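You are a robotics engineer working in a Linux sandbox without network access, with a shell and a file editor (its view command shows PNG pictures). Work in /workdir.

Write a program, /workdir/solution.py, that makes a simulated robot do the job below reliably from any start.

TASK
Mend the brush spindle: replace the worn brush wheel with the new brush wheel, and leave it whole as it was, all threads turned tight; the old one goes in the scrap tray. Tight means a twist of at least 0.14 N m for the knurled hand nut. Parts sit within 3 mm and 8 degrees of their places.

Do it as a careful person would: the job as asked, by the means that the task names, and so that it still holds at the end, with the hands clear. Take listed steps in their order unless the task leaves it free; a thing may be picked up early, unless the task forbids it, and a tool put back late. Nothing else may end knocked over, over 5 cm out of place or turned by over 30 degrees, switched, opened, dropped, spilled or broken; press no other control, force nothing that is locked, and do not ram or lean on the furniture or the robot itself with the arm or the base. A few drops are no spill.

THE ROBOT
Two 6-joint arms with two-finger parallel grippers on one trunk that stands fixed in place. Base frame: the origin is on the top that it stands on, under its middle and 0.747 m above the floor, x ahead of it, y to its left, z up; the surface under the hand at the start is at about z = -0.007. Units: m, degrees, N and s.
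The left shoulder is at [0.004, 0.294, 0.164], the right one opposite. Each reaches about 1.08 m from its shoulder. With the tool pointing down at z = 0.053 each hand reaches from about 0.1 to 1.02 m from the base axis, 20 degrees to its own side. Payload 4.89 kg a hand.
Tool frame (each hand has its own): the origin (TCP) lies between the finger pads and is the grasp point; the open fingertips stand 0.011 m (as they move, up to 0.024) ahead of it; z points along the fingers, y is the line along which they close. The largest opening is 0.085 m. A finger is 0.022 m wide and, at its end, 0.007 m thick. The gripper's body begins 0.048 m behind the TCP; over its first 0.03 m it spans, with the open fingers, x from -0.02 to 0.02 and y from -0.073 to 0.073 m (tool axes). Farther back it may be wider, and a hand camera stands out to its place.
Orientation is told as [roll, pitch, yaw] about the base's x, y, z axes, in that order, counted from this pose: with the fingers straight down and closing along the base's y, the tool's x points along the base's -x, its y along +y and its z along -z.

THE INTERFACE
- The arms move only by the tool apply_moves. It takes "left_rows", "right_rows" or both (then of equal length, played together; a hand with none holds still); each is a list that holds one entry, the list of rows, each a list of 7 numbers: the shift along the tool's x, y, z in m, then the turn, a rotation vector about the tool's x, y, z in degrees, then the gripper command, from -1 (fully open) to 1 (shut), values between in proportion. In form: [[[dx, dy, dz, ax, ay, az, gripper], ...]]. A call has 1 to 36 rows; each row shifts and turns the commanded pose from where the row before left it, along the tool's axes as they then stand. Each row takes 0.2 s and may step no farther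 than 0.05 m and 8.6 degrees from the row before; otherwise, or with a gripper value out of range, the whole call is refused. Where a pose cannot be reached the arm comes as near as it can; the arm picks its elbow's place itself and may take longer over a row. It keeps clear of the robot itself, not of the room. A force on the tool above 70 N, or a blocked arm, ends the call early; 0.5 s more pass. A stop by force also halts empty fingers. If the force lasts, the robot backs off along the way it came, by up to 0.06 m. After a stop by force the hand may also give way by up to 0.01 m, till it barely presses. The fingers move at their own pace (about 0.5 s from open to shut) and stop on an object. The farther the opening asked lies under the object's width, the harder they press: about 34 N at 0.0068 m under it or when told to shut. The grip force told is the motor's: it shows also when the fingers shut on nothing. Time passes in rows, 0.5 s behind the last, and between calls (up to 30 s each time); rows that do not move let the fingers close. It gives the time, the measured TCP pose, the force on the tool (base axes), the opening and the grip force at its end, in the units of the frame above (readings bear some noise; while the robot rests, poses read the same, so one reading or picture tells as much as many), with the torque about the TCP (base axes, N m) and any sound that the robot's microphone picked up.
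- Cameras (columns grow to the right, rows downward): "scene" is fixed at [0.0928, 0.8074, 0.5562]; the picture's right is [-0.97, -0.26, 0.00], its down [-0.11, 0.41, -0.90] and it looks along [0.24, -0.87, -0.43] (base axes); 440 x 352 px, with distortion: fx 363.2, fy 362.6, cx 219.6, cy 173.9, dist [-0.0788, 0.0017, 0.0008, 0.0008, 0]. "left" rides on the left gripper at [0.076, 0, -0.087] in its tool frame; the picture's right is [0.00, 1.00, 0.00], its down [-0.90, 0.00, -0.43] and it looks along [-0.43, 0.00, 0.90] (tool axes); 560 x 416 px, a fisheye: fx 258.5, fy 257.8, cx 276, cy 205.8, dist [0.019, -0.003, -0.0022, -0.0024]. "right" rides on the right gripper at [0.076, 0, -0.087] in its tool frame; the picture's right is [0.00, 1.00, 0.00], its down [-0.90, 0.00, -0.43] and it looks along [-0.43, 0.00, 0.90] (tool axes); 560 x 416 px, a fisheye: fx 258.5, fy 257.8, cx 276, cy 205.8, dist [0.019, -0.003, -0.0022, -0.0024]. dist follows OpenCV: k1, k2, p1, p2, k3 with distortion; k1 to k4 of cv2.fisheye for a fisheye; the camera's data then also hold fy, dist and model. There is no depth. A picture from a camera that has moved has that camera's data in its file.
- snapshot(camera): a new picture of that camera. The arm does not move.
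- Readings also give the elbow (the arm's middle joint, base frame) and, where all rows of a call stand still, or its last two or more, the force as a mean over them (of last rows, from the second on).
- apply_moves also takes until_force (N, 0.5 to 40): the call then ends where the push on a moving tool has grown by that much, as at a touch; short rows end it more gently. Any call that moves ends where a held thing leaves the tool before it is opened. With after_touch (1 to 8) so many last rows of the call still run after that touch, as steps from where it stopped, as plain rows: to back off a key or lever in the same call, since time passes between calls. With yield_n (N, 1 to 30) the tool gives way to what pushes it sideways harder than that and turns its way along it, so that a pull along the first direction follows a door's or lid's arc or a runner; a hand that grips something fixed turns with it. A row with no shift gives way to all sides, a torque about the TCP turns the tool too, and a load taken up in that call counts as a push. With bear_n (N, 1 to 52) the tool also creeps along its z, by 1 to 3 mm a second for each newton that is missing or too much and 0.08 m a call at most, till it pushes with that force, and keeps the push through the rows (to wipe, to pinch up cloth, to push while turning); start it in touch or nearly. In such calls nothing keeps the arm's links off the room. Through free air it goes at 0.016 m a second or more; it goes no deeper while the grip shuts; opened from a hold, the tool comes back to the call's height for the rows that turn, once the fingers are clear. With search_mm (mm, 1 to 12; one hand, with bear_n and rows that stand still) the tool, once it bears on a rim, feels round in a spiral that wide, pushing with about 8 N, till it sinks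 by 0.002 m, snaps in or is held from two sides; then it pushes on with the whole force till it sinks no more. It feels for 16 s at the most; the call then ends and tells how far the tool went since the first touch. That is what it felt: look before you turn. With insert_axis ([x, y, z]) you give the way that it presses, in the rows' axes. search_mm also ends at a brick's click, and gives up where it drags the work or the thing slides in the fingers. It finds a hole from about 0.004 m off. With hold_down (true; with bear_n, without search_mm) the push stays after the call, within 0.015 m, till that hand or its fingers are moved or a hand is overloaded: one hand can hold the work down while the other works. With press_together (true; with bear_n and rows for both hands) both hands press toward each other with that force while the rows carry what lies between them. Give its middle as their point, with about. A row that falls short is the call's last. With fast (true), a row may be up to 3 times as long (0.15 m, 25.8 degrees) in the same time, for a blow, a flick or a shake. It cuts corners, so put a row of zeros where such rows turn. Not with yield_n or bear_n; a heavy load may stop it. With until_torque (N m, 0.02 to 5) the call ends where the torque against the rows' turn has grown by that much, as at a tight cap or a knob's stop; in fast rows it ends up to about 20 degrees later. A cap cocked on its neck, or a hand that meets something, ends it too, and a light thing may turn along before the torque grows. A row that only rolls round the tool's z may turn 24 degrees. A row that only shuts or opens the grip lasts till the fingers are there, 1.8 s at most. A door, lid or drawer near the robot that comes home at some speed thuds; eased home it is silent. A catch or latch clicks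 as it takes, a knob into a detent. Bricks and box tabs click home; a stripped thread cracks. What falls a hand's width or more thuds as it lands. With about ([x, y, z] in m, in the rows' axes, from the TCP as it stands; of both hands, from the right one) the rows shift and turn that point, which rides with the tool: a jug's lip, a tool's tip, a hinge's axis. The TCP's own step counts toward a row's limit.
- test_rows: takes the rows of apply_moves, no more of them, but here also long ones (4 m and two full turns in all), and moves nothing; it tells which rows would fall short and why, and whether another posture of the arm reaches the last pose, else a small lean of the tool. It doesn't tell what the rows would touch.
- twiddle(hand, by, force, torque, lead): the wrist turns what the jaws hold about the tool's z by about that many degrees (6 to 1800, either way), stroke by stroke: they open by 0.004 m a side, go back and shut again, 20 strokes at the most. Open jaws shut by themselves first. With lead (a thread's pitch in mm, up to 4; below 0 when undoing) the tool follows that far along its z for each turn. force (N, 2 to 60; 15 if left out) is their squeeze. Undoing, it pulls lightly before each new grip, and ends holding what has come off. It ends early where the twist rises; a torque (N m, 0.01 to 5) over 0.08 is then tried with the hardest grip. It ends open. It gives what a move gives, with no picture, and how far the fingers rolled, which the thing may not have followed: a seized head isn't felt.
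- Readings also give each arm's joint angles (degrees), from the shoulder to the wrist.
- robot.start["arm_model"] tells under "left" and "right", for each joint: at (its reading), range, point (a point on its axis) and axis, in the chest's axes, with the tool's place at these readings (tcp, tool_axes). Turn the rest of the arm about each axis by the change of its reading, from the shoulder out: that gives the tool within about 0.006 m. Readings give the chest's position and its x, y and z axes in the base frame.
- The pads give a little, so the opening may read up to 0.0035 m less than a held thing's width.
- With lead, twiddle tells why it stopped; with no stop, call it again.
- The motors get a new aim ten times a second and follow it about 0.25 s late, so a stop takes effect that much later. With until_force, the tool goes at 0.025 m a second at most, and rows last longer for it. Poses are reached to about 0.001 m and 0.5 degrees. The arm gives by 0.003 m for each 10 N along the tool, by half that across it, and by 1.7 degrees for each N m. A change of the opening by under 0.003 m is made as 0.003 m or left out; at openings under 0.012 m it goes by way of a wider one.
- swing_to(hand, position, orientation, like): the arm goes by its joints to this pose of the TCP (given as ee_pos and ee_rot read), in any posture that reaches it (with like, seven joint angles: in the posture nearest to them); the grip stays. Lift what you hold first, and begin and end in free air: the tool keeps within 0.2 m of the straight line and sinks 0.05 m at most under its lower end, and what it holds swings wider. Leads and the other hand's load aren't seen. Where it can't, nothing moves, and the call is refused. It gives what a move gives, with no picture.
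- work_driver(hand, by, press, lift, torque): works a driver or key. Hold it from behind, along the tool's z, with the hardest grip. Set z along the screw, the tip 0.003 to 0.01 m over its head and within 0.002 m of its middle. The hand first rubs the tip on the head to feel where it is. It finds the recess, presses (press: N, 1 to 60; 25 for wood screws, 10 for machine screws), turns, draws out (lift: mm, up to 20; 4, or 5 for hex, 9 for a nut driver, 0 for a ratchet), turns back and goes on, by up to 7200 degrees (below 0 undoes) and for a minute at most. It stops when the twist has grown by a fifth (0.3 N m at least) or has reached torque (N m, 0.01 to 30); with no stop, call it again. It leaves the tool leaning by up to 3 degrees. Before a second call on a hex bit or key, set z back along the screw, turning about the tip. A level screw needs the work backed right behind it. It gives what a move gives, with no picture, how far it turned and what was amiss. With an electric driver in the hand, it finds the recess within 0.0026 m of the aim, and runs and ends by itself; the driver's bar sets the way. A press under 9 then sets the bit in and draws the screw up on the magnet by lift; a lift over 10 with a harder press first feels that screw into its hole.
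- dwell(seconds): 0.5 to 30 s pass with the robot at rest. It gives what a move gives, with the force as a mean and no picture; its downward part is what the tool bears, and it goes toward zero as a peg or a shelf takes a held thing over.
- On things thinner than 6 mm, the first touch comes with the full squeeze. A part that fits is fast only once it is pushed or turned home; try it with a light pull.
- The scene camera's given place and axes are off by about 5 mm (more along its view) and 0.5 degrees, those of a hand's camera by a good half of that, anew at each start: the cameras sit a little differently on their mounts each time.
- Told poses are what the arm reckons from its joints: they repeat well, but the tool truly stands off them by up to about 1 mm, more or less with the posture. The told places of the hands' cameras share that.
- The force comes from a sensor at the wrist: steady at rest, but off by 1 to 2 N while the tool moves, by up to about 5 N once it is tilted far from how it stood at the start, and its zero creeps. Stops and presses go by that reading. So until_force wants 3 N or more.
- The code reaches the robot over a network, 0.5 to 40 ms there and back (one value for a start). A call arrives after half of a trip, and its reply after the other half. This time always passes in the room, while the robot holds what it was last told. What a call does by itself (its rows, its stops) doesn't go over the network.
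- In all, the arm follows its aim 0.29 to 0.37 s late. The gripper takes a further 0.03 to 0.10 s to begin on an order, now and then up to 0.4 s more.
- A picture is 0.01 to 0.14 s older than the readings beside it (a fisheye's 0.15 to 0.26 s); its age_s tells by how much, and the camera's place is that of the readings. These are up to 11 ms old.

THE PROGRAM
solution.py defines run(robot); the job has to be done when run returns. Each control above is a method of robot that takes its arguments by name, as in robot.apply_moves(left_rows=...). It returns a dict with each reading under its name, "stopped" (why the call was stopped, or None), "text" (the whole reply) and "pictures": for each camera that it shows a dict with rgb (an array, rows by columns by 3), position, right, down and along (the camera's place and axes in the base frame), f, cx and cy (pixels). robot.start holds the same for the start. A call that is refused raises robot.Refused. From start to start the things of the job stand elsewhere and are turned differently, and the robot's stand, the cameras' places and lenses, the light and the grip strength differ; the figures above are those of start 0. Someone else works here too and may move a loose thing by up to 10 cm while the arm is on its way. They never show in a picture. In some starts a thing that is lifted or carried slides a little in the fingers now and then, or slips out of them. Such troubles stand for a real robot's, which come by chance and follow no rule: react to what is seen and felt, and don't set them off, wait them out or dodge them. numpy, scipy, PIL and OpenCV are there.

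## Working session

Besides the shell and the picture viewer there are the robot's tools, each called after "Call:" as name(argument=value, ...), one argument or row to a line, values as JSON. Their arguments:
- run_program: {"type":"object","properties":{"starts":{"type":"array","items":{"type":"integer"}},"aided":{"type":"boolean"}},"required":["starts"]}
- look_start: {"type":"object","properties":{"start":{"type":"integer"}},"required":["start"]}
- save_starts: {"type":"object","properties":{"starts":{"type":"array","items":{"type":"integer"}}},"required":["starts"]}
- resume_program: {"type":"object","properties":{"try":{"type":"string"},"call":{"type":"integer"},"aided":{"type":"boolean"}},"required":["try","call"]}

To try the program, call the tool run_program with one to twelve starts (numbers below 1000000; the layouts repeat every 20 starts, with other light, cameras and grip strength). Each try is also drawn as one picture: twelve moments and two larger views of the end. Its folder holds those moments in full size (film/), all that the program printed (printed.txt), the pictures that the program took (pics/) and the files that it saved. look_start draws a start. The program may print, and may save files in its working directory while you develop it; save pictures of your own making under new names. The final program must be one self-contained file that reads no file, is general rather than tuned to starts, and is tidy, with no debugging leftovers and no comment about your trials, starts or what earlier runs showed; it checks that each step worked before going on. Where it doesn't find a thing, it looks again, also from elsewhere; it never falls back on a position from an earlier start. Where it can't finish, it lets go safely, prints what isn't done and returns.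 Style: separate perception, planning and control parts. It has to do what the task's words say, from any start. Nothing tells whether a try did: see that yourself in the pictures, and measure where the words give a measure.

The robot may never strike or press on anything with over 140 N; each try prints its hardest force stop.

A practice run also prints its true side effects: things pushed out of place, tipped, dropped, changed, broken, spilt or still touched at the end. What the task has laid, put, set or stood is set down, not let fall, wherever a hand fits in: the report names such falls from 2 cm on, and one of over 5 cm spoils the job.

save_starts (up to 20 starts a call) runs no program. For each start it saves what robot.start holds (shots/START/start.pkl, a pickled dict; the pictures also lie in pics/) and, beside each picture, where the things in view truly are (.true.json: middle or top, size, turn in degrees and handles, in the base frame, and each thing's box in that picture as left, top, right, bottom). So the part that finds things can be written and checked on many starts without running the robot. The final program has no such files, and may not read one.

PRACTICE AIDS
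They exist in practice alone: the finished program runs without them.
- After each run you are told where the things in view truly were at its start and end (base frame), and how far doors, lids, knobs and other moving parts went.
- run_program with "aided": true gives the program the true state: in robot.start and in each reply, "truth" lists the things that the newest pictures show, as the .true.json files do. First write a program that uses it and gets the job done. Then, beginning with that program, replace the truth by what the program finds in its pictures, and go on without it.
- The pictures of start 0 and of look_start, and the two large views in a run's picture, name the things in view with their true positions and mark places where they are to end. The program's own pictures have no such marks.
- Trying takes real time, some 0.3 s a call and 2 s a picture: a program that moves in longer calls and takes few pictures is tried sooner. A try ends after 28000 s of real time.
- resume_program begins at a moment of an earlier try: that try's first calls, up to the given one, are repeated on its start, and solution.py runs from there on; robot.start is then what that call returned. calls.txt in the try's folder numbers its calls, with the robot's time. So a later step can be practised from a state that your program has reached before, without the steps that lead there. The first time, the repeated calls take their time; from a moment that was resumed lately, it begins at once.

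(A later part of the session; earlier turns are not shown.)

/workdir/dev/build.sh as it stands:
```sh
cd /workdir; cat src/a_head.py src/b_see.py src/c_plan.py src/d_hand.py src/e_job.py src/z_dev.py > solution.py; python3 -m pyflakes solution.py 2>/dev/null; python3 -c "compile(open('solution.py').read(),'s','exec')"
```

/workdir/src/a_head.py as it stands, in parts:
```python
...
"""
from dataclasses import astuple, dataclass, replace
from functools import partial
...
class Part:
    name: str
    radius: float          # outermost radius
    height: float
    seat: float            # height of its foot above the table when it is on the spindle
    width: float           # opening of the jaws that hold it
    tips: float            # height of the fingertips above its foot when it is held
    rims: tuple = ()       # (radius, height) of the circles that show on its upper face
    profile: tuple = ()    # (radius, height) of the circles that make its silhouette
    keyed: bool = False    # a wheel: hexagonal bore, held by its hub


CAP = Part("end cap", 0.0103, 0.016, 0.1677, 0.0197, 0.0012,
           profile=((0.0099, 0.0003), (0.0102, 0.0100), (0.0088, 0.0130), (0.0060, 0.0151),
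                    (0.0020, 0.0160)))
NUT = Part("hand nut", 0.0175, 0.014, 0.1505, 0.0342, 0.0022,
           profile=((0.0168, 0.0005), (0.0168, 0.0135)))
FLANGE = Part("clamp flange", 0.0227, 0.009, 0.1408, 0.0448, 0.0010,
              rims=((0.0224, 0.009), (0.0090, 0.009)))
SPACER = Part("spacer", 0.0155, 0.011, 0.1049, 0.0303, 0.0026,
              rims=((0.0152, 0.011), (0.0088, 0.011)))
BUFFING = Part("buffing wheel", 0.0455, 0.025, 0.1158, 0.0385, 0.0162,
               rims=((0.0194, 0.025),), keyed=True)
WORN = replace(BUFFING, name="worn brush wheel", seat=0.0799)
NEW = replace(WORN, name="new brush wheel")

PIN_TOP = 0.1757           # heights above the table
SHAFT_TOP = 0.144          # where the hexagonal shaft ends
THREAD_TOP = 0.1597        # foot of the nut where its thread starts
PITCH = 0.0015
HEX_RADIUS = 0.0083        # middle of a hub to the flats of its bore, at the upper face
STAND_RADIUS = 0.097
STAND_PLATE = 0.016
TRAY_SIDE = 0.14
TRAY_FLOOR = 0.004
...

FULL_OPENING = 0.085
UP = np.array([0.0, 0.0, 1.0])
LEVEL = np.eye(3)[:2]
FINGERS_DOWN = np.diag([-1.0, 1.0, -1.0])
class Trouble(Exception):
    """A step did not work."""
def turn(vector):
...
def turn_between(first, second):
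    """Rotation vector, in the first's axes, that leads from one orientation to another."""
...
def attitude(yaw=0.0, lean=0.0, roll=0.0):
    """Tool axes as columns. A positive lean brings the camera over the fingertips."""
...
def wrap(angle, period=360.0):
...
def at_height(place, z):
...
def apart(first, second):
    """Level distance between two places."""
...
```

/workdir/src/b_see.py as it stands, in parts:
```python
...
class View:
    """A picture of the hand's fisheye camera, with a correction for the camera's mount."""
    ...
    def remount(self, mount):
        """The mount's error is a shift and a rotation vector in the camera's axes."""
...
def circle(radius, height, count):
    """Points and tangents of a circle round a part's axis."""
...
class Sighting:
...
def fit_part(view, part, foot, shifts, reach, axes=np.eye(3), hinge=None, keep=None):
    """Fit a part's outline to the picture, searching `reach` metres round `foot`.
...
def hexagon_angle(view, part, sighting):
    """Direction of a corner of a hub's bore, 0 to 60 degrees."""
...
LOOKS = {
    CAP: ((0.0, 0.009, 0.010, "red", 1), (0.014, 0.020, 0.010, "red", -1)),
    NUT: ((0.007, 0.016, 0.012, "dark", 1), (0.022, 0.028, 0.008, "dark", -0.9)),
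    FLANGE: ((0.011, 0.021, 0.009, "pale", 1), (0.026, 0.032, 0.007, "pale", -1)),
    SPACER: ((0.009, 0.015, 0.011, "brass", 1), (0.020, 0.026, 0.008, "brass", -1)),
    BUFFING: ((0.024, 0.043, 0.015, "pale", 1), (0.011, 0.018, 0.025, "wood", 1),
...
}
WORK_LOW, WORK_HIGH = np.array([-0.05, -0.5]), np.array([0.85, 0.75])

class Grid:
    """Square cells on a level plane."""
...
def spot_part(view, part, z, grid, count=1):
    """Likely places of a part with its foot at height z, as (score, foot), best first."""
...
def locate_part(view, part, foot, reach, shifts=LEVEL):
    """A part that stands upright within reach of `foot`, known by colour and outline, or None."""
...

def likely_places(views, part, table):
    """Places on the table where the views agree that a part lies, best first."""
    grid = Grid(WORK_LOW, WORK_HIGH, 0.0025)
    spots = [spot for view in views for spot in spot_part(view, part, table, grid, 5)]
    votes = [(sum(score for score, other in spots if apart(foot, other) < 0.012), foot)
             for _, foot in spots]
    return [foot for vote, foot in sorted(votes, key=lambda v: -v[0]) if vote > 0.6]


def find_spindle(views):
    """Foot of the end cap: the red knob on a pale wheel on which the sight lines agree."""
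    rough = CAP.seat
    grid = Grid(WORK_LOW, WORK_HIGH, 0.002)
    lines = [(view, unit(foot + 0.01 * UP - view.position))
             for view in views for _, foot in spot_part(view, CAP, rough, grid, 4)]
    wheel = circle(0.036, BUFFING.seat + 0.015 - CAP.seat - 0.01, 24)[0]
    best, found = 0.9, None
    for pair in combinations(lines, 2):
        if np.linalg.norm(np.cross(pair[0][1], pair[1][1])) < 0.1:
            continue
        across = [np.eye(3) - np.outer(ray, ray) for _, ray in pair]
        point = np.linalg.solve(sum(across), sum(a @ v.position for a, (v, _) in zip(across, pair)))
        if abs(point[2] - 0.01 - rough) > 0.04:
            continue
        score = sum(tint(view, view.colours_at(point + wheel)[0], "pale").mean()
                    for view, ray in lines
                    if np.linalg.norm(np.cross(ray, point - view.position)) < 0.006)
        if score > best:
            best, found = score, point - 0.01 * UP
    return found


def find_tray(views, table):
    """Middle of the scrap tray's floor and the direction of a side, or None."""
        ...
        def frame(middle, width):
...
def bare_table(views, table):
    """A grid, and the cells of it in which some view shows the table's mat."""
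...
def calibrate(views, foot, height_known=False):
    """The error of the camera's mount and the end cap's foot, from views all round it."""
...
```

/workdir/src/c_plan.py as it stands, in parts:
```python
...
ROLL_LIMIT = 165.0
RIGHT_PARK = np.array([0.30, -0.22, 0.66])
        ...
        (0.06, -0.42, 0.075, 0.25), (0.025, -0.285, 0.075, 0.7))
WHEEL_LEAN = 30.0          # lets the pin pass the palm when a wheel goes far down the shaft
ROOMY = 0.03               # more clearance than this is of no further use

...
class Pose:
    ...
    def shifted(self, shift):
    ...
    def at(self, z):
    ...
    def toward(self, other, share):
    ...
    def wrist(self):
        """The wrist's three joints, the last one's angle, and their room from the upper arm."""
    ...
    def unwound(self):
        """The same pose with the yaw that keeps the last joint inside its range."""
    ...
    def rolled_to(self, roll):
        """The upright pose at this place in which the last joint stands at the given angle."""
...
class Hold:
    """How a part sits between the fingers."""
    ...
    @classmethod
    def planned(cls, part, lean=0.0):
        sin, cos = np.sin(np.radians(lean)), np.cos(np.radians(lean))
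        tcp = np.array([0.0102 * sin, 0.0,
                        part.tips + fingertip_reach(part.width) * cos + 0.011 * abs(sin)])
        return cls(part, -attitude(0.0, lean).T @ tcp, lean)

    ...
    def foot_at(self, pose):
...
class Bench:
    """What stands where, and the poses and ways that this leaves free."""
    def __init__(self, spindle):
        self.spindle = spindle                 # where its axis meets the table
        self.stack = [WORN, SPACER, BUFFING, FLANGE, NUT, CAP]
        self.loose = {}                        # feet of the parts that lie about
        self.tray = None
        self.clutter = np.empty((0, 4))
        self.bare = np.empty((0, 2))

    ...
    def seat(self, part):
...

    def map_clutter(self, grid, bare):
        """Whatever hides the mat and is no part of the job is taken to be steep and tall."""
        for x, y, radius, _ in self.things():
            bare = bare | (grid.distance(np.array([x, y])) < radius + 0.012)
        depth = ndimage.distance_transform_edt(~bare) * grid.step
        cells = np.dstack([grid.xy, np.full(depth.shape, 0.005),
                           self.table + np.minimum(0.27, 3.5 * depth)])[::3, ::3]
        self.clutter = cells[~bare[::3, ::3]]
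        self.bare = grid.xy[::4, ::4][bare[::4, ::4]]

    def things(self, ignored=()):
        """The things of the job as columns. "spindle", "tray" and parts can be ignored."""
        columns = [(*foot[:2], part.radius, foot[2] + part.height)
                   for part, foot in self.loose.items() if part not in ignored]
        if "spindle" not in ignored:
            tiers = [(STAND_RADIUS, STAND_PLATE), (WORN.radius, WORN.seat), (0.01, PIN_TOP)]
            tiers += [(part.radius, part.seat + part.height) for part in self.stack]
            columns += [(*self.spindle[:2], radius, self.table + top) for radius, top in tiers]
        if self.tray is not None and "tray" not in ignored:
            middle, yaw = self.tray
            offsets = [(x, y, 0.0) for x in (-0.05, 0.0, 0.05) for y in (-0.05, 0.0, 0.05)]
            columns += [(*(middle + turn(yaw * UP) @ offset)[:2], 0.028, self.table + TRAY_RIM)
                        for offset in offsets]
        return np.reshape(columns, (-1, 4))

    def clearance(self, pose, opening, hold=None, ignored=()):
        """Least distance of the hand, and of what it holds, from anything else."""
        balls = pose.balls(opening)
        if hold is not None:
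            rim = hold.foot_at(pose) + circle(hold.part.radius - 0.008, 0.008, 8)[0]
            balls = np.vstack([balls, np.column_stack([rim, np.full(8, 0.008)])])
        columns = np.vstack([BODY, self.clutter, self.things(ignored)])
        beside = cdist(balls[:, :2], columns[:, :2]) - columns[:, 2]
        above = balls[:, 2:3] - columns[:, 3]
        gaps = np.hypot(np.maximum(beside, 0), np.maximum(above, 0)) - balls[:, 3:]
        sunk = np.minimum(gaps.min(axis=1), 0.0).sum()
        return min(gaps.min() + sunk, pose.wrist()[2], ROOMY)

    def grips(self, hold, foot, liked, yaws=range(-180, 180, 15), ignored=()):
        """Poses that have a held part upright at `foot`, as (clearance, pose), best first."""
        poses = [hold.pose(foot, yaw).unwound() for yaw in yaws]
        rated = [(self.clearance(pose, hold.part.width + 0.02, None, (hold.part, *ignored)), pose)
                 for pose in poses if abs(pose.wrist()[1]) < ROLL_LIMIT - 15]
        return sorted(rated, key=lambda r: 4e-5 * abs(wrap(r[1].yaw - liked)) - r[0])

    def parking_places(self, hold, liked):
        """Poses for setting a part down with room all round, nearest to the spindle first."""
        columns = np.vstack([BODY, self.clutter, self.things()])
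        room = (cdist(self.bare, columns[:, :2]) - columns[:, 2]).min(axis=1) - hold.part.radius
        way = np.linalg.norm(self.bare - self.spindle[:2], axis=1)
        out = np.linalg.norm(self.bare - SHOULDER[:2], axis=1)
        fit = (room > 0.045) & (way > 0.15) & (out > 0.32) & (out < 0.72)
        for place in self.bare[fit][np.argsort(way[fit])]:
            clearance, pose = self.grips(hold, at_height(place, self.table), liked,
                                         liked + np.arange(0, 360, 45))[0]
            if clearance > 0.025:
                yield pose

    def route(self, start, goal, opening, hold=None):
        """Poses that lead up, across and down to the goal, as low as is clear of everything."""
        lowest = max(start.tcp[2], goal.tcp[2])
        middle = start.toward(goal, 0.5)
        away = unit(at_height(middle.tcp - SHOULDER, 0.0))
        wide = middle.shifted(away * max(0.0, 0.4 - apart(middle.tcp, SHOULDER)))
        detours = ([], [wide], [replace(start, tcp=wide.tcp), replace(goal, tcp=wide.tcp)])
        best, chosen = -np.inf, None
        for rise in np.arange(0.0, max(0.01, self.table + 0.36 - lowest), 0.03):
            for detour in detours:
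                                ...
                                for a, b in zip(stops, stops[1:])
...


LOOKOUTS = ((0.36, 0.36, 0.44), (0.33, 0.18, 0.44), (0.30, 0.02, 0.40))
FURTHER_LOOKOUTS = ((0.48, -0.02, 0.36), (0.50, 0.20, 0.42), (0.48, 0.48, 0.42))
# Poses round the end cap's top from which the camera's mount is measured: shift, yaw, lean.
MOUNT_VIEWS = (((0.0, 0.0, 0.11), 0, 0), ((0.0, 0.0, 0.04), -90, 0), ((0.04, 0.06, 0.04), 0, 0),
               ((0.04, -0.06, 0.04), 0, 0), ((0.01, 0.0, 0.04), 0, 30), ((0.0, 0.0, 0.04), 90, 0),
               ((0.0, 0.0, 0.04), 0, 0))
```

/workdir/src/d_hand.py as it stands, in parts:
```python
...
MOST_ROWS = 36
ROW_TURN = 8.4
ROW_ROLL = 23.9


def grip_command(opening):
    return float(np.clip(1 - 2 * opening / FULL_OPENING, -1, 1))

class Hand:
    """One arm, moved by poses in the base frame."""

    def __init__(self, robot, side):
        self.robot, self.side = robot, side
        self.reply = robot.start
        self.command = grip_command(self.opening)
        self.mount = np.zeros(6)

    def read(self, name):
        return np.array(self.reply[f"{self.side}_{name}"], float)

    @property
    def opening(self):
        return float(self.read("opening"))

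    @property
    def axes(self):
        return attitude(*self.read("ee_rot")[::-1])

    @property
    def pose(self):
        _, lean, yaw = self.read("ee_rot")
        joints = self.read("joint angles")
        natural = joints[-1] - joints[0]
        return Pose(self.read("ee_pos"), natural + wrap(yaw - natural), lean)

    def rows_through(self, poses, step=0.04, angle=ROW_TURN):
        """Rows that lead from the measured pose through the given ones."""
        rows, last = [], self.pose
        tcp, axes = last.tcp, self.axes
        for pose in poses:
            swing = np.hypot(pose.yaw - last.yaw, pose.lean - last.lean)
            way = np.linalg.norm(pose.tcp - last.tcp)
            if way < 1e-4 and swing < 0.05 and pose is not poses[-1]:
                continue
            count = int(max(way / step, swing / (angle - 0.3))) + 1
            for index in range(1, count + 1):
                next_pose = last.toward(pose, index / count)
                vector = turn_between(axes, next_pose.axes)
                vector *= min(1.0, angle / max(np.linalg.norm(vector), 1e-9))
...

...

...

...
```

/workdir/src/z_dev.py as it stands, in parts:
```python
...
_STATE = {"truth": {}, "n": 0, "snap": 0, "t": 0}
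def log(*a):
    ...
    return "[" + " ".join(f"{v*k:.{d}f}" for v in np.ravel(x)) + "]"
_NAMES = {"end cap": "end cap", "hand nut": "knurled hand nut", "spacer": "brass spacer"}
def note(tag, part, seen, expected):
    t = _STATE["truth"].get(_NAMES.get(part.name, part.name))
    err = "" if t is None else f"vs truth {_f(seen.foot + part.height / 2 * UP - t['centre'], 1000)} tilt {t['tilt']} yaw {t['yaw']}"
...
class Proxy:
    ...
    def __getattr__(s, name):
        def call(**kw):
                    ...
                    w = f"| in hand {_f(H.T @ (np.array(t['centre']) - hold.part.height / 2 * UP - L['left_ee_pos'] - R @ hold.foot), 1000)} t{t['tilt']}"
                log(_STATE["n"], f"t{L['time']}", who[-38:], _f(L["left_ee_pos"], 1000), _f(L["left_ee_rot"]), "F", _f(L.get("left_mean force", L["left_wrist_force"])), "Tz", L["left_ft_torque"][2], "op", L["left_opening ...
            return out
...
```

View /workdir/v/m.png

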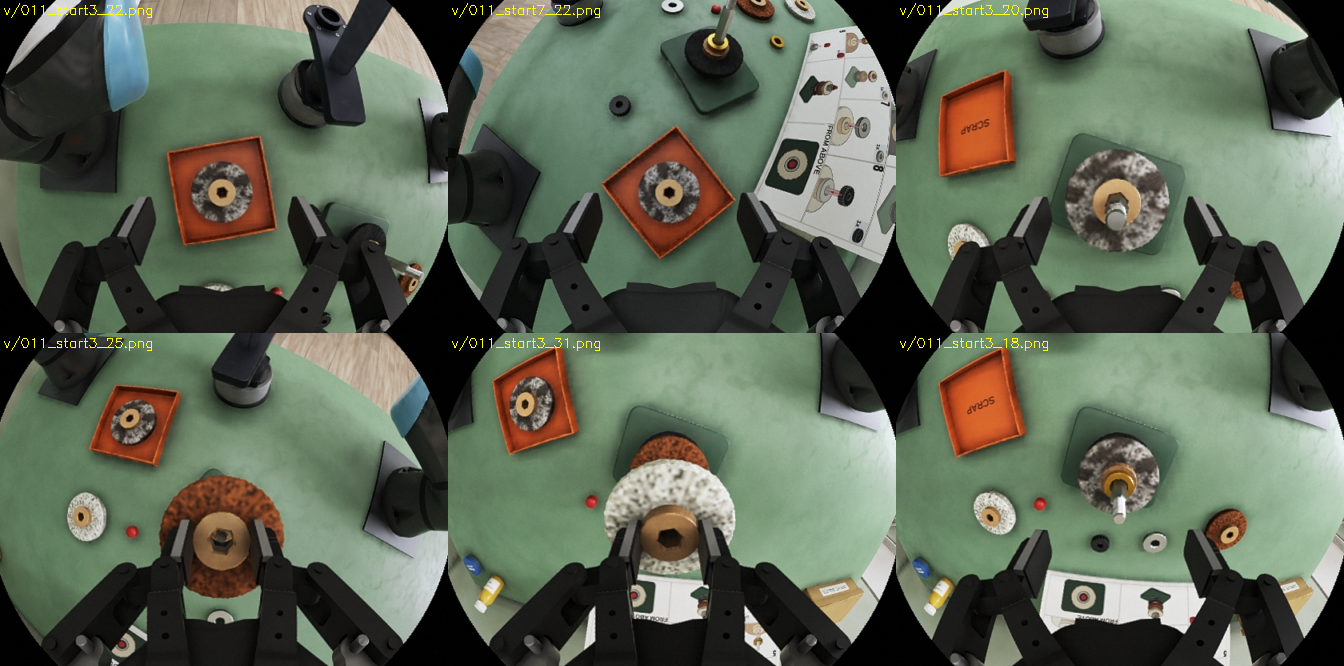

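```bash
cd /workdir && cp -r src dev/src_v1 && python3 - <<'E'
import re
def sub(path, old, new, n=1):
    s=open(path).read(); assert s.count(old)>=1,(path,old); open(path,'w').write(s.replace(old,new) if n==0 else s.replace(old,new,n))
def between(path, a, b, new):
    s=open(path).read(); i=s.index(a); j=s.index(b,i) if b else len(s); open(path,'w').write(s[:i]+new+s[j:])
A,B,C,D='src/a_head.py','src/b_see.py','src/c_plan.py','src/d_hand.py'
between(A,'    keyed: bool = False','PIN_TOP =','''    keyed: bool = False    # a wheel: hexagonal bore, held by its hub
    lean: float = 0.0      # of the hand, to let the pin pass the palm far down the shaft


CAP = Part("end cap", 0.0103, 0.016, 0.1677, 0.0197, 0.0012,
           profile=((0.0099, 0.0003), (0.0102, 0.0100), (0.0088, 0.0130), (0.0060, 0.0151),
                    (0.0020, 0.0160)))
NUT = Part("hand nut", 0.0175, 0.014, 0.1505, 0.0342, 0.0022,
           profile=((0.0163, 0.0005), (0.0163, 0.0135)))
FLANGE = Part("clamp flange", 0.0227, 0.009, 0.1408, 0.0448, 0.0010,
              rims=((0.0218, 0.009), (0.0090, 0.009)),
              profile=((0.0224, 0.0008), (0.0224, 0.0082), (0.0217, 0.009)))
SPACER = Part("spacer", 0.0155, 0.011, 0.1049, 0.0303, 0.0026,
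              rims=((0.0146, 0.011), (0.0090, 0.011)),
              profile=((0.0152, 0.0008), (0.0152, 0.0102), (0.0145, 0.011)))
LOWER_SPACER = replace(SPACER, name="lower spacer", seat=0.069)
BUFFING = Part("buffing wheel", 0.0455, 0.025, 0.1158, 0.0385, 0.0162, keyed=True,
               profile=((0.0192, 0.0152), (0.0192, 0.0242), (0.0185, 0.025)))
WORN = replace(BUFFING, name="worn brush wheel", seat=0.0799, lean=30.0)
NEW = replace(WORN, name="new brush wheel")

''')
sub(B,'WORK_LOW, WORK_HIGH =','LOOKS[LOWER_SPACER] = LOOKS[SPACER]\nWORK_LOW, WORK_HIGH =')
between(B,'def likely_places','def find_spindle','''def sight_part(view, part, place, heights):
    """The best sighting of a part near a place, with its foot at one of the heights, or None."""
    for reach in (0.015, 0.12):
        found = [locate_part(view, part, at_height(place, z), reach) for z in heights]
        if any(found):
            return max(filter(None, found), key=lambda seen: seen.support)
    return None


def sight_held_part(view, part, foot, yaw):
    """A part between the fingers, which hide its sides and leave it free only along their width."""
    along, across, _ = turn(yaw * UP).T
    return fit_part(view, part, foot, [along], 0.004,
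                    keep=lambda offsets: np.abs(offsets @ across) < 0.4 * part.width)


def likely_places(views, part, table):
    """Places on the table where the views agree that a part lies, best first."""
    grid = Grid(WORK_LOW, WORK_HIGH, 0.0025)
    spots = [spot for view in views for spot in spot_part(view, part, table, grid, 5)]
    votes = [(sum(score for score, other in spots if apart(foot, other) < 0.012), foot)
             for _, foot in spots]
    places = []
    for vote, foot in sorted(votes, key=lambda v: -v[0]):
        if vote > 0.6 and all(apart(foot, other) > 0.025 for other in places):
            places.append(foot)
    return places


''')
sub(C,'WHEEL_LEAN = 30.0          # lets the pin pass the palm when a wheel goes far down the shaft\n','')
sub(C,'''    def planned(cls, part, lean=0.0):
''','''    def planned(cls, part):
        lean = part.lean
''')
sub(C,'''        self.stack = [WORN, SPACER, BUFFING, FLANGE, NUT, CAP]
''','''        self.stack = {part: part.seat          # heights of the parts that are on it
                      for part in (LOWER_SPACER, WORN, SPACER, BUFFING, FLANGE, NUT, CAP)}
''')
sub(C,'''    def map_clutter(''','''    def above_pin(self, part):
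        """Where a part is clear of the pin; a wheel even with a spacer clinging under it."""
        return self.spindle + (PIN_TOP + 0.013 + SPACER.height * part.keyed) * UP

    def forget(self, part):
        self.stack.pop(part, None)
        self.loose.pop(part, None)

    def put(self, part, foot):
        self.forget(part)
        if apart(foot, self.spindle) < 0.01:
            self.stack[part] = foot[2] - self.table
        else:
            self.loose[part] = foot

    def in_tray(self, place, margin=0.0):
        middle, yaw = self.tray
        return np.abs((place - middle) @ turn(yaw * UP)[:, :2]).max() < TRAY_SIDE / 2 - margin

    def levels(self, part, place):
        """The heights at which a part may lie near a place."""
        heights = [TRAY_FLOOR if self.in_tray(place) else 0.0]
        if apart(place, self.spindle) < STAND_RADIUS:
            heights.append(STAND_PLATE)
        if part.keyed:
            heights.append(heights[0] + SPACER.height)
        return self.table + np.array(heights)

    def stands_on_spacer(self, wheel):
        return wheel in self.loose and abs(self.loose[wheel][2] - self.table - SPACER.height) < 0.002

    def avoid(self, place, radius):
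        self.clutter = np.vstack([self.clutter, (*place[:2], radius, self.table + 0.03)])

    def map_clutter(''')
sub(C,"tiers += [(part.radius, part.seat + part.height) for part in self.stack]","tiers += [(part.radius, foot + part.height) for part, foot in self.stack.items()]")
sub(C,'''            rim = hold.foot_at(pose) + circle(hold.part.radius - 0.008, 0.008, 8)[0]
''','''            rim = hold.foot_at(pose) + circle(hold.part.radius - 0.008,
                                              0.008 - SPACER.height * hold.part.keyed, 8)[0]
''')
between(C,'    def grips(','    def parking_places','''    def grips(self, hold, foot, liked=0.0, yaws=range(-180, 180, 15), ignored=(), least=-0.01):
        """Poses that have a held part upright at `foot`: the roomiest first, then by yaw."""
        poses = [hold.pose(foot, yaw).unwound() for yaw in yaws]
        rated = [(self.clearance(pose, hold.part.width + 0.02, None, (hold.part, *ignored)), pose)
                 for pose in poses if abs(pose.wrist()[1]) < ROLL_LIMIT - 15]
        rated.sort(key=lambda r: 4e-5 * abs(wrap(r[1].yaw - liked)) - r[0])
        return [pose for clearance, pose in rated if clearance > least]

''')
between(C,'            clearance, pose = self.grips(hold, at_height','    def route','''            yield from self.grips(hold, at_height(place, self.table), liked,
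                                  liked + np.arange(0, 360, 45), least=0.025)[:1]

''')
between(D,'class Hand:',None,'''class Hand:
    """One arm, moved by poses in the base frame."""

    def __init__(self, robot, side):
        self.robot, self.side = robot, side
        self.reply = robot.start
        self.command = grip_command(self.opening)
        self.aim, self.aim_axes = self.tcp, self.axes      # the commanded pose
        self.mount = np.zeros(6)
        self.sounds = ""

    def read(self, name):
        return np.array(self.reply[f"{self.side}_{name}"], float)

    @property
    def opening(self):
        return float(self.read("opening"))

    @property
    def tcp(self):
        return self.read("ee_pos")

    @property
    def axes(self):
        return attitude(*self.read("ee_rot")[::-1])

    @property
    def last_joint(self):
        return self.read("joint angles")[-1]

    @property
    def pose(self):
        """The commanded pose, from which all rows count."""
        _, lean, yaw = Rotation.from_matrix(self.aim_axes @ FINGERS_DOWN).as_euler("xyz", True)
        natural = self.last_joint - self.read("joint angles")[0]
        return Pose(self.aim, natural + wrap(yaw - natural), lean)

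    def rebase(self):
        """Take the measured pose for the commanded one."""
        self.aim, self.aim_axes = self.tcp, self.axes

    def rows_through(self, poses, step, angle=ROW_TURN):
        """Rows that lead through the poses."""
        rows, last = [], self.pose
        tcp, axes = self.aim, self.aim_axes
        for pose in poses:
            swing = np.hypot(pose.yaw - last.yaw, pose.lean - last.lean)
            way = np.linalg.norm(pose.tcp - last.tcp)
            if way < 1e-4 and swing < 0.05 and pose is not poses[-1]:
                continue
            count = int(max(way / step, swing / (angle - 0.3))) + 1
            for index in range(1, count + 1):
                next_pose = last.toward(pose, index / count)
                vector = turn_between(axes, next_pose.axes)
                vector *= min(1.0, angle / max(np.linalg.norm(vector), 1e-9))
                rows.append([*(axes.T @ (next_pose.tcp - tcp)), *vector])
                tcp, axes = next_pose.tcp, axes @ turn(vector)
            last = pose
        return rows

    def _argument(self, rows):
        return {f"{self.side}_rows": [[[*map(float, row), self.command] for row in rows]]}

    def play(self, rows, **limits):
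        """Run the rows; True if something stopped them."""
        for first in range(0, len(rows), MOST_ROWS):
            batch = rows[first:first + MOST_ROWS]
            self.reply = self.robot.apply_moves(**self._argument(batch), **limits)
            self.sounds += str(self.reply.get("heard") or "")
            for row in batch:
                self.aim = self.aim + self.aim_axes @ row[:3]
                self.aim_axes = self.aim_axes @ turn(row[3:])
            astray = (np.linalg.norm(self.tcp - self.aim) > 0.003
                      or np.linalg.norm(turn_between(self.axes, self.aim_axes)) > 3.0)
            if astray or self.reply["stopped"] or "yield_n" in limits:
                self.rebase()
            if self.reply["stopped"]:
                return True
        return False

    def can_follow(self, poses):
        rows = self.rows_through(poses, step=0.2, angle=45.0)
        return "fall short" not in self.robot.test_rows(**self._argument(rows))["text"]

    def move(self, *poses, step=BRISK):
        """Go through free air."""
        if self.play(self.rows_through(poses, step)):
            raise Trouble(self.reply["stopped"])
        if np.linalg.norm(self.tcp - poses[-1].tcp) > 0.012:
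            raise Trouble("the arm fell short of its goal")

    def feel(self, pose, force, step=SLOW, **limits):
        """Go slowly toward a pose; True if a push of `force` was met on the way."""
        return self.play(self.rows_through([pose], step), until_force=force, **limits)

    def approach(self, pose):
        """Come down on a pose, taking out on the way what error is left; True if it is reached."""
        if not self.feel(pose.shifted(0.006 * UP), TOUCH):
            self.rebase()
            self.feel(pose, TOUCH, CREEP)
        return self.tcp[2] < pose.tcp[2] + 0.002

    def roll(self, angle, advance=0.0, **limits):
        """Turn about the tool's axis, clockwise from above if positive; True if stopped."""
        count = int(abs(angle) / ROW_ROLL) + 1
        return self.play([[0, 0, advance / count, 0, 0, angle / count]] * count, **limits)

    def open(self, opening=FULL_OPENING):
        if self.command != grip_command(opening):
            self.command = grip_command(opening)
            self.play([[0] * 6])

    def shut_on(self, part):
        self.open(0.0)
        return self.holds(part)

    def holds(self, part):
        return self.command == 1.0 and abs(self.opening - part.width) < 0.003

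    def rest(self):
        self.reply = self.robot.dwell(seconds=0.5)

    def look(self):
        """A picture, taken once the arm has come to rest."""
        self.rest()
        return View(self.robot.snapshot(camera=self.side)["pictures"][self.side], self.mount)


''')
sub(D,'ROW_ROLL = 23.9\n','''ROW_ROLL = 23.9
BRISK, GENTLE, SLOW, CREEP = 0.04, 0.012, 0.005, 0.002     # lengths of a row
TOUCH, PUSH = 5.0, 12.0                                    # N
''')
E
cat > dev/ed.py <<'E'
def sub(path, old, new, n=1):
    s=open(path).read(); assert s.count(old)>=1,(path,old); open(path,'w').write(s.replace(old,new) if n==0 else s.replace(old,new,n))
def between(path, a, b, new):
    s=open(path).read(); i=s.index(a); j=s.index(b,i) if b else len(s); open(path,'w').write(s[:i]+new+s[j:])
A,B,C,D,E,Z='src/a_head.py','src/b_see.py','src/c_plan.py','src/d_hand.py','src/e_job.py','src/z_dev.py'
E
cat > src/e_job.py <<'E'
# =======================================================================================
# Control: the job
# =======================================================================================

ATTEMPTS = 8
HOVER = 0.05
OVERLOOK = PIN_TOP + 0.04  # height of the empty hand over the spindle
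STROKE = 2 * ROLL_LIMIT
TIGHT = 0.30               # N m; the task asks for 0.14
# What to try when a part catches on the end of the shaft: shifts along and across the
# fingers' width, and a twist.
NUDGES = ((0, 0, 0), (0, 0, 9), (0, 0, -9), (0.0012, 0, 0), (-0.0012, 0, 0), (0, 0.0012, 0),
          (0, -0.0012, 0), (0, 0, 18), (0, 0, 27), (0, 0, -18), (0, 0, -27))


class Job:
    def __init__(self, robot):
        self.hand, self.idle_hand = Hand(robot, "left"), Hand(robot, "right")
        self.setbacks = (Trouble, robot.Refused)
        self.bench = None
        self.hold = None
        self.shaft_corner = None       # direction of a corner of the hexagonal shaft

    def steps(self):
        """Each step can be begun anew after a setback."""
        yield "find the spindle, the tray and the new wheel", self.survey
        for part in (CAP, NUT, FLANGE, BUFFING, SPACER):
            yield f"take off the {part.name}", partial(self.strip, part)
        yield "lay the worn brush wheel in the scrap tray", self.scrap
        yield "fit the new brush wheel", partial(self.fit, NEW)
        yield "fit the spacer and the buffing wheel", self.fit_spacer_and_wheel
        yield "fit the clamp flange", partial(self.fit, FLANGE)
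        yield "screw the hand nut tight", self.fit_nut
        yield "press the end cap on", self.fit_cap

    def attempt(self, step):
        """Do a step, clearing up after each setback; True if it worked."""
        for count in range(ATTEMPTS):
            try:
                if count:
                    self.recover()
                step()
                return True
            except self.setbacks as setback:
                print(f"Setback: {setback}")
        return False

    def recover(self):
        """Empty the hand, lift it clear and see whether the stand is still in its place."""
        hand, bench = self.hand, self.bench
        if bench is None:
            return
        if self.hold and apart(self.held_foot, bench.spindle) < 0.01:
            on_thread = self.hold.part is NUT and self.held_height < THREAD_TOP + 0.0025
            if on_thread or not hand.holds(self.hold.part) or not self.lift_off():
                self.leave_on_spindle()
        if self.hold and hand.opening > 0.004:
            self.park()
        self.let_go()
        self.sight_on_spindle(max(bench.stack, key=bench.stack.get))

    def give_up(self):
        """Let go safely: if the part cannot be parked, lower it till it rests on something."""
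        hand = self.hand
        if not self.attempt(self.recover):
            with suppress(*self.setbacks):
                if self.hold:
                    hand.feel(hand.pose.at(self.bench.table), TOUCH, CREEP)
                self.let_go()

    @property
    def held_foot(self):
        return self.hold.foot_at(self.hand.pose)

    @property
    def held_height(self):
        return self.held_foot[2] - self.bench.table

    # ----- getting about -----

    def travel(self, goal):
        hand = self.hand
        hand.move(*self.bench.route(hand.pose, goal, hand.opening, self.hold),
                  step=GENTLE if self.hold else BRISK)

    def first_reachable(self, poses):
        hand = self.hand
        for pose in islice(poses, 10):
            way = self.bench.route(hand.pose, pose.shifted(HOVER * UP), hand.opening, self.hold)
            if hand.can_follow(way + [pose]):
                return pose
        raise Trouble("no free pose was within the arm's reach")

    # ----- finding things -----

    def look_round(self):
        """Views of the whole table; asked for more, it adds views from further places."""
        hand, views = self.hand, []
        for lookouts in LOOKOUTS:
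            hand.open()
            for place in lookouts:
                goal = Pose(np.array(place))
                if self.bench:
                    self.travel(goal)
                else:
                    hand.move(hand.pose.at(goal.tcp[2]), goal)
                views.append(hand.look())
            yield views

    def survey(self):
        self.idle_hand.move(Pose(RIGHT_PARK))
        for views in self.look_round():
            cap = find_spindle(views)
            if cap is not None and chart_bench(views, cap):
                break
        else:
            raise Trouble("the spindle, the tray or the new wheel was not seen")
        self.bench = chart_bench(views, self.measure_cap(cap, views))
        if self.bench is None:
            raise Trouble("the tray or the new wheel was not seen")

    def measure_cap(self, cap, far_views):
        """The end cap's foot by sight and touch; this also corrects the camera's mount."""
        hand, views = self.hand, []
        for shift, yaw, lean in MOUNT_VIEWS:
            hand.play(hand.rows_through([Pose(cap + CAP.height * UP + shift, yaw, lean)], BRISK))
            views.append(hand.look())
        _, cap = calibrate(views + far_views, cap)
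        hand.open(0.0)
        hand.move(Pose(cap + (ON_CAP + 0.008) * UP))
        if not hand.feel(hand.pose.shifted(-0.018 * UP), 3.5, CREEP / 2):
            raise Trouble("the end cap was not felt where it was seen")
        hand.mount, cap = calibrate(views, at_height(cap, hand.tcp[2] - ON_CAP), height_known=True)
        hand.move(hand.pose.shifted(0.02 * UP))
        for view in far_views:
            view.remount(hand.mount)
        return cap

    def see_tray(self):
        for views in self.look_round():
            tray = find_tray(views, self.bench.table)
            if tray:
                self.bench.tray = tray
                return
        raise Trouble("the scrap tray was not seen")

    def sight_on_spindle(self, part):
        """Whether a part is seen on the spindle. Follows the stand if two views show it moved."""
        hand, bench = self.hand, self.bench
        heights = {part.seat, bench.stack.get(part, part.seat),
                   THREAD_TOP if part is NUT else max(part.seat, SHAFT_TOP)}
        hand.open()
        elsewhere = []
        for yaw in (0.0, 70.0, -70.0):
            self.travel(Pose(bench.spindle + OVERLOOK * UP, yaw))
            seen = sight_part(hand.look(), part, bench.spindle, [bench.table + h for h in heights])
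            note("spindle", part, seen, bench.seat(part))
            if seen is None:
                continue
            if abs(seen.foot[2] - bench.seat(part)[2]) < 0.003:
                if any(apart(seen.foot, foot) < 0.0015 for foot in elsewhere):
                    bench.spindle = at_height(seen.foot, bench.table)
                elsewhere.append(seen.foot)
            if apart(seen.foot, bench.spindle) < 0.002:
                bench.put(part, seen.foot)
                return True
        return False

    def sight_loose(self, part, place):
        """Whether a part is seen lying near a place; notes where."""
        seen = sight_part(self.hand.look(), part, place, self.bench.levels(part, place))
        note("table", part, seen, place)
        self.bench.forget(part)
        if seen:
            self.bench.loose[part] = seen.foot
        return seen is not None

    def whereabouts(self, part):
        """Places at which to look for a loose part: where it was last, then all over."""
        bench = self.bench
        if part in bench.loose:
            yield bench.loose.pop(part)
        for views in self.look_round():
            for foot in likely_places(views, part, bench.table)[:4]:
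                if all(apart(foot, place) > 0.015 for place in bench.loose.values()):
                    yield foot

    def see_hold(self):
        """Correct the hold by a picture; gives the size of the correction."""
        hand, hold = self.hand, self.hold
        view = hand.look()
        self.check_hold()
        foot = hand.tcp + hand.axes @ hold.foot
        seen = sight_held_part(view, hold.part, foot, hand.pose.yaw)
        note("hold", hold.part, seen, foot)
        if seen.support < 0.5:
            raise Trouble(f"the {hold.part.name} sits askew in the fingers")
        self.hold = replace(hold, foot=hand.axes.T @ (seen.foot - hand.tcp))
        return apart(seen.foot, foot)

    def check_hold(self):
        if not self.hand.holds(self.hold.part):
            raise Trouble(f"the {self.hold.part.name} slipped in the fingers")

    # ----- gripping and letting go -----

    def grip(self, part, foot, yaw):
        """Come down on a part and shut the fingers; True if they have it."""
        hand, hold = self.hand, Hold.planned(part)
        pose = hold.pose(foot, yaw)
        hand.move(pose.shifted(0.03 * UP))
        if part.keyed:
            view = hand.look()
            corner = hexagon_angle(view, part, fit_part(view, part, foot, LEVEL, 0.002))
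            hold = replace(hold, corner=corner - yaw)
        hand.open(part.width + 0.018)
        if not (hand.approach(pose) and hand.shut_on(part)):
            self.let_go()
            return False
        self.hold = replace(hold, foot=hand.axes.T @ (foot - hand.tcp) * [1, 0, 1])
        return True

    def grip_on_spindle(self, part):
        """Grip a part if it is on the spindle; False if it is not."""
        bench = self.bench
        if part in bench.loose:
            return False
        if self.sight_on_spindle(part):
            foot = bench.spindle + bench.stack[part] * UP
            pose = self.first_reachable(bench.grips(Hold.planned(part), foot, ignored=["spindle"]))
            self.travel(pose.at(bench.table + OVERLOOK))
            if self.grip(part, foot, pose.yaw):
                if part is BUFFING and self.shaft_corner is None:
                    self.shaft_corner = self.hold.corner + pose.yaw
                return True
        return False

    def pick_up(self, part):
        """Find a loose part and grip it."""
        bench = self.bench
        self.hand.open()
        for foot in self.whereabouts(part):
            for _ in range(3):
                poses = bench.grips(Hold.planned(part), foot)
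                if not poses:
                    break
                pose = self.first_reachable(poses)
                self.travel(pose.shifted(HOVER * UP))
                if not self.sight_loose(part, foot):
                    break
                expected, foot = foot, bench.loose[part]
                if apart(foot, expected) < 0.008 and self.grip(part, foot, pose.yaw):
                    return
        raise Trouble(f"the {part.name} was not found where it can be gripped")

    def let_go(self):
        """Open a little, rise clear, then open fully."""
        hand, bench = self.hand, self.bench
        self.hold = None
        hand.open(hand.opening + 0.018)
        height = bench.table + OVERLOOK
        if apart(hand.tcp, bench.spindle) > 0.03:
            height = min(height, hand.tcp[2] + HOVER)
        if height > hand.tcp[2] + 0.002:
            hand.move(hand.pose.at(height))
        hand.open()

    def leave_on_spindle(self):
        self.bench.put(self.hold.part, self.held_foot)
        self.let_go()

    def touch_down(self, pose):
        """Lower the held part till it touches; gives how far above the pose that was."""
        hand = self.hand
        self.travel(pose.shifted(0.04 * UP))
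        if not (hand.feel(pose.shifted(0.016 * UP), TOUCH)
                or hand.feel(pose.shifted(-0.016 * UP), 4.0, CREEP)):
            raise Trouble(f"the {self.hold.part.name} did not come to stand")
        if hand.opening < 0.004:
            raise Trouble(f"the {self.hold.part.name} slipped out of the fingers")
        note("set", self.hold.part, Sighting(hand.tcp, None, 0), pose.tcp)
        return hand.tcp[2] - pose.tcp[2]

    def leave_lying(self):
        part, foot = self.hold.part, self.held_foot
        self.let_go()
        if not self.sight_loose(part, foot):
            raise Trouble(f"the {part.name} is not where it was set down")

    def park(self):
        """Set the held part down on a free spot.

        An early touch means that something lies there, unless it is just as early at the
        next spot: then the part has slid in the fingers, or a spacer clings under it.
        """
        hand, bench, expected = self.hand, self.bench, 0.0
        for _ in range(4):
            pose = self.first_reachable(bench.parking_places(self.hold, hand.pose.yaw))
            early = self.touch_down(pose)
            if early < 0.003 or abs(early - expected) < 0.003:
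                return self.leave_lying()
            expected = early
            bench.avoid(self.held_foot, self.hold.part.radius)
        raise Trouble(f"no free spot was found for the {self.hold.part.name}")

    # ----- taking the stack apart -----

    def lift_off(self):
        """Draw the held part straight up off the spindle; True if it came."""
        hand, part = self.hand, self.hold.part
        clear = hand.pose.shifted((self.bench.above_pin(part) - self.held_foot) * UP)
        if part is CAP:
            stopped = hand.play(hand.rows_through([clear], CREEP))
        else:
            stopped = hand.feel(clear, PUSH)
        return not stopped and hand.holds(part)

    def fetch(self, part):
        """Take a part from wherever it is."""
        if not self.grip_on_spindle(part):
            return self.pick_up(part)
        if part is NUT:
            self.unscrew()
        if not self.lift_off():
            self.check_hold()
            raise Trouble(f"the {part.name} did not come off the spindle")
        self.bench.forget(part)

    def regrip_nut(self, roll):
        """Take the nut anew with the last joint at the given angle."""
        hand = self.hand
        if abs(hand.last_joint - roll) < 10:
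            return
        pose = Pose(at_height(self.bench.spindle, hand.pose.tcp[2])).rolled_to(roll)
        hand.open(NUT.width + 0.012)
        hand.roll(hand.pose.yaw - pose.yaw)
        hand.move(pose)
        hand.shut_on(NUT)
        self.check_hold()
        self.hold = replace(self.hold, foot=self.hold.foot * [0, 0, 1])

    def resists_pull(self):
        """Whether what is held stays where it is under a light pull."""
        hand = self.hand
        start = hand.pose
        resists = hand.feel(start.shifted(0.004 * UP), 4.0, CREEP / 2)
        self.check_hold()
        if resists:
            hand.move(start)
        return resists

    def unscrew(self):
        for _ in range(12):
            if self.held_height > THREAD_TOP - 0.001 and not self.resists_pull():
                return
            self.regrip_nut(-ROLL_LIMIT)
            if self.hand.roll(-STROKE, -PITCH * STROKE / 360):
                raise Trouble("the hand nut did not turn")
        raise Trouble("the hand nut did not come off its thread")

    def strip(self, part):
        if part is SPACER and self.bench.stands_on_spacer(BUFFING):
            self.bench.forget(SPACER)
        else:
            self.fetch(part)
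            self.park()

    def scrap(self):
        bench = self.bench
        self.see_tray()
        self.fetch(WORN)
        poses = bench.grips(self.hold, bench.tray[0], self.hand.pose.yaw, ignored=["tray"])
        if self.touch_down(self.first_reachable(poses)) > 0.006:
            raise Trouble("the worn brush wheel did not reach the floor of the tray")
        self.leave_lying()
        self.see_tray()
        if not bench.in_tray(bench.loose[WORN], margin=0.035):
            raise Trouble("the worn brush wheel is not in the tray")

    # ----- building it up again -----

    def bring_over_pin(self):
        """Carry the held part to above the pin, turned as it has to go on."""
        bench, part = self.bench, self.hold.part
        self.see_hold()
        if part is NUT:
            yaw = Pose(bench.seat(NUT)).rolled_to(ROLL_LIMIT).yaw
        else:
            yaws = (self.shaft_corner - self.hold.corner + np.arange(0, 360, 60) if part.keyed
                    else np.arange(0, 360, 15))
            yaw = self.first_reachable(
                bench.grips(self.hold, bench.seat(part), yaws=yaws, ignored=["spindle"])).yaw
        self.travel(self.hold.pose(bench.above_pin(part), yaw))
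        if self.see_hold() > 0.0012:
            raise Trouble(f"the {part.name} slid in the fingers")
        self.hand.approach(self.hold.pose(bench.above_pin(part) - 0.011 * UP, yaw))

    def slide_down(self, depth):
        """Lower the held part till it stops; True if its foot has then reached `depth`."""
        hand = self.hand
        for force, limits in [(TOUCH, {})] + 4 * [(PUSH, {"yield_n": 3.0})]:
            before = self.held_height
            beyond = hand.pose.shifted((min(depth - before, 0.0) - 0.006) * UP)
            touched = hand.feel(beyond, force, CREEP, **limits)
            self.check_hold()
            note("lower", self.hold.part, Sighting(self.held_foot, None, 0), self.bench.spindle + depth * UP)
            if not touched:
                raise Trouble(f"the {self.hold.part.name} found nothing to rest on")
            if self.held_height < depth + 0.0022:
                return True
            if limits and before - self.held_height < 0.001:
                break
        return False

    def thread_on(self, part, depth):
        """Bring a part from wherever it is down the spindle, till its foot rests at `depth`."""
        hand, bench = self.hand, self.bench
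        if not self.grip_on_spindle(part):
            self.pick_up(part)
            self.bring_over_pin()
        yaw = hand.pose.yaw
        for along, across, twist in NUDGES:
            if twist and not part.keyed:
                continue
            if along or across or twist:
                foot = bench.spindle + turn(yaw * UP) @ (along, across, self.held_height + 0.004)
                hand.feel(hand.pose.shifted(0.004 * UP), PUSH)
                hand.feel(self.hold.pose(foot, yaw + twist), TOUCH)
            if self.slide_down(depth):
                return
            if self.held_height < SHAFT_TOP - 0.004:
                break
        raise Trouble(f"the {part.name} did not go down the shaft")

    def fit(self, part):
        self.thread_on(part, part.seat)
        self.leave_on_spindle()

    def fit_spacer_and_wheel(self):
        """A spacer that clings under the wheel goes on with it; the wheel's height proves it."""
        bench = self.bench
        if not bench.stands_on_spacer(BUFFING) and BUFFING not in bench.stack:
            self.fit(SPACER)
        self.fit(BUFFING)

    def fit_nut(self):
        hand = self.hand
        self.thread_on(NUT, THREAD_TOP)
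        for stroke in range(12):
            self.regrip_nut(ROLL_LIMIT)
            if hand.roll(STROKE, PITCH * STROKE / 360, until_torque=0.09) and self.tighten():
                break
            if stroke == 0 and not self.resists_pull():
                self.lift_off()
                raise Trouble("the hand nut did not take its thread")
        else:
            raise Trouble("the hand nut did not come tight")
        note("nut", NUT, Sighting(self.held_foot, None, 0), self.bench.seat(NUT))
        if self.held_height > NUT.seat + 0.003:
            self.unscrew()
            raise Trouble("the hand nut jammed above its seat")
        self.leave_on_spindle()

    def tighten(self):
        """Turn on in small steps as far as the wrist can; True once the twist is reached."""
        hand = self.hand
        while hand.last_joint > -ROLL_LIMIT:
            hand.roll(4.0 if hand.read("ft_torque")[2] < 0.6 * TIGHT else 2.0)
            self.check_hold()
            if hand.read("ft_torque")[2] > TIGHT:
                hand.rest()
                if hand.read("ft_torque")[2] > 0.9 * TIGHT:
                    return True
        return False

    def fit_cap(self):
        """Set the cap on the pin, then press on it with the shut fingers till it snaps."""
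        hand = self.hand
        hand.sounds = ""
        self.thread_on(CAP, CAP.seat + 0.002)
        self.leave_on_spindle()
        top = replace(hand.pose, tcp=self.bench.seat(CAP) + ON_CAP * UP)
        hand.open(0.0)
        hand.move(top.shifted(0.006 * UP))
        for force in (15, 25, 40):
            hand.feel(top.shifted(-0.02 * UP), force, CREEP)
            note("cap " + hand.sounds, CAP, Sighting(hand.tcp, None, 0), top.tcp)
            if "snap" in hand.sounds:
                break
        hand.move(top.shifted(0.1 * UP))
        hand.open()
        if "snap" not in hand.sounds:
            self.fetch(CAP)
            raise Trouble("the end cap did not snap on")


def run(robot):
    job = Job(robot)
    steps = list(job.steps())
    for index, (name, step) in enumerate(steps):
        log("STEP", name)
        if not job.attempt(step):
            job.give_up()
            print("Not done: " + "; ".join(name for name, _ in steps[index:]))
            return
    print("The spindle is mended and the worn wheel lies in the scrap tray.")
E
python3 - <<'E'
exec(open('dev/ed.py').read())
sub(A,'from dataclasses','from contextlib import suppress\nfrom dataclasses')
sub(A,'FULL_OPENING = 0.085\n','FULL_OPENING = 0.085\nON_CAP = 0.0397            # TCP over the end cap\'s foot when the shut fingers touch its top\n')
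between(C,'LOOKOUTS = (','# Poses round','''def chart_bench(views, cap):
    """The bench as the views show it, or None if the tray or the new wheel is not in them."""
    bench = Bench(cap - CAP.seat * UP)
    bench.tray = find_tray(views, bench.table)
    wheels = likely_places(views, NEW, bench.table)
    if bench.tray is None or not wheels:
        return None
    bench.loose[NEW] = wheels[0]
    bench.map_clutter(*bare_table(views, bench.table))
    return bench


# Places from which the hand overlooks the table: the usual ones, then further ones.
LOOKOUTS = (((0.36, 0.36, 0.44), (0.33, 0.18, 0.44), (0.30, 0.02, 0.40)),
            ((0.48, -0.02, 0.36), (0.50, 0.20, 0.42), (0.48, 0.48, 0.42)))
''')
sub(Z,'''def note(tag, part, seen, expected):
''','''_print = print
def print(*a, **k):
    if not k:
        _print("PRINT", *a, file=_LOG, flush=True); a = (_STATE["n"], str(a[0])[:130])
    _print(*a, **k)
def note(tag, part, seen, expected):
    if seen is None:
        return log("NOTE", tag, part.name, f"snap {_STATE['snap'] - 1}", "UNSEEN")
''')
sub(Z,'"spacer": "brass spacer"}','"spacer": "brass spacer", "lower spacer": "brass spacer"}')
E
sh dev/build.sh
```

```text
(no output)
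```

```bash
cd /workdir && python3 - <<'E'
exec(open('dev/ed.py').read())
sub(E,'''        self.bench.forget(part)
        if seen:
            self.bench.loose[part] = seen.foot
''','''        self.bench.loose.pop(part, None)
        if seen:
            self.bench.put(part, seen.foot)
''')
sub(E,'''    def sight_loose(self, part, place):
        """Whether a part is seen lying near a place; notes where."""''','''    def sight_loose(self, part, place):
        """Look for a part lying near a place and note where it is; gives the sighting or None."""''')
sub(E,'        return seen is not None\n','        return seen\n')
sub(E,'''                if not self.sight_loose(part, foot):
                    break
                expected, foot = foot, bench.loose[part]
                if apart(foot, expected) < 0.008 and self.grip(part, foot, pose.yaw):
                    return
''','''                seen = self.sight_loose(part, foot)
                if not seen:
                    break
                if apart(seen.foot, foot) < 0.008 and self.grip(part, seen.foot, pose.yaw):
                    return
                foot = seen.foot
''')
E
sh dev/build.sh
```

```text
(no output)
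```

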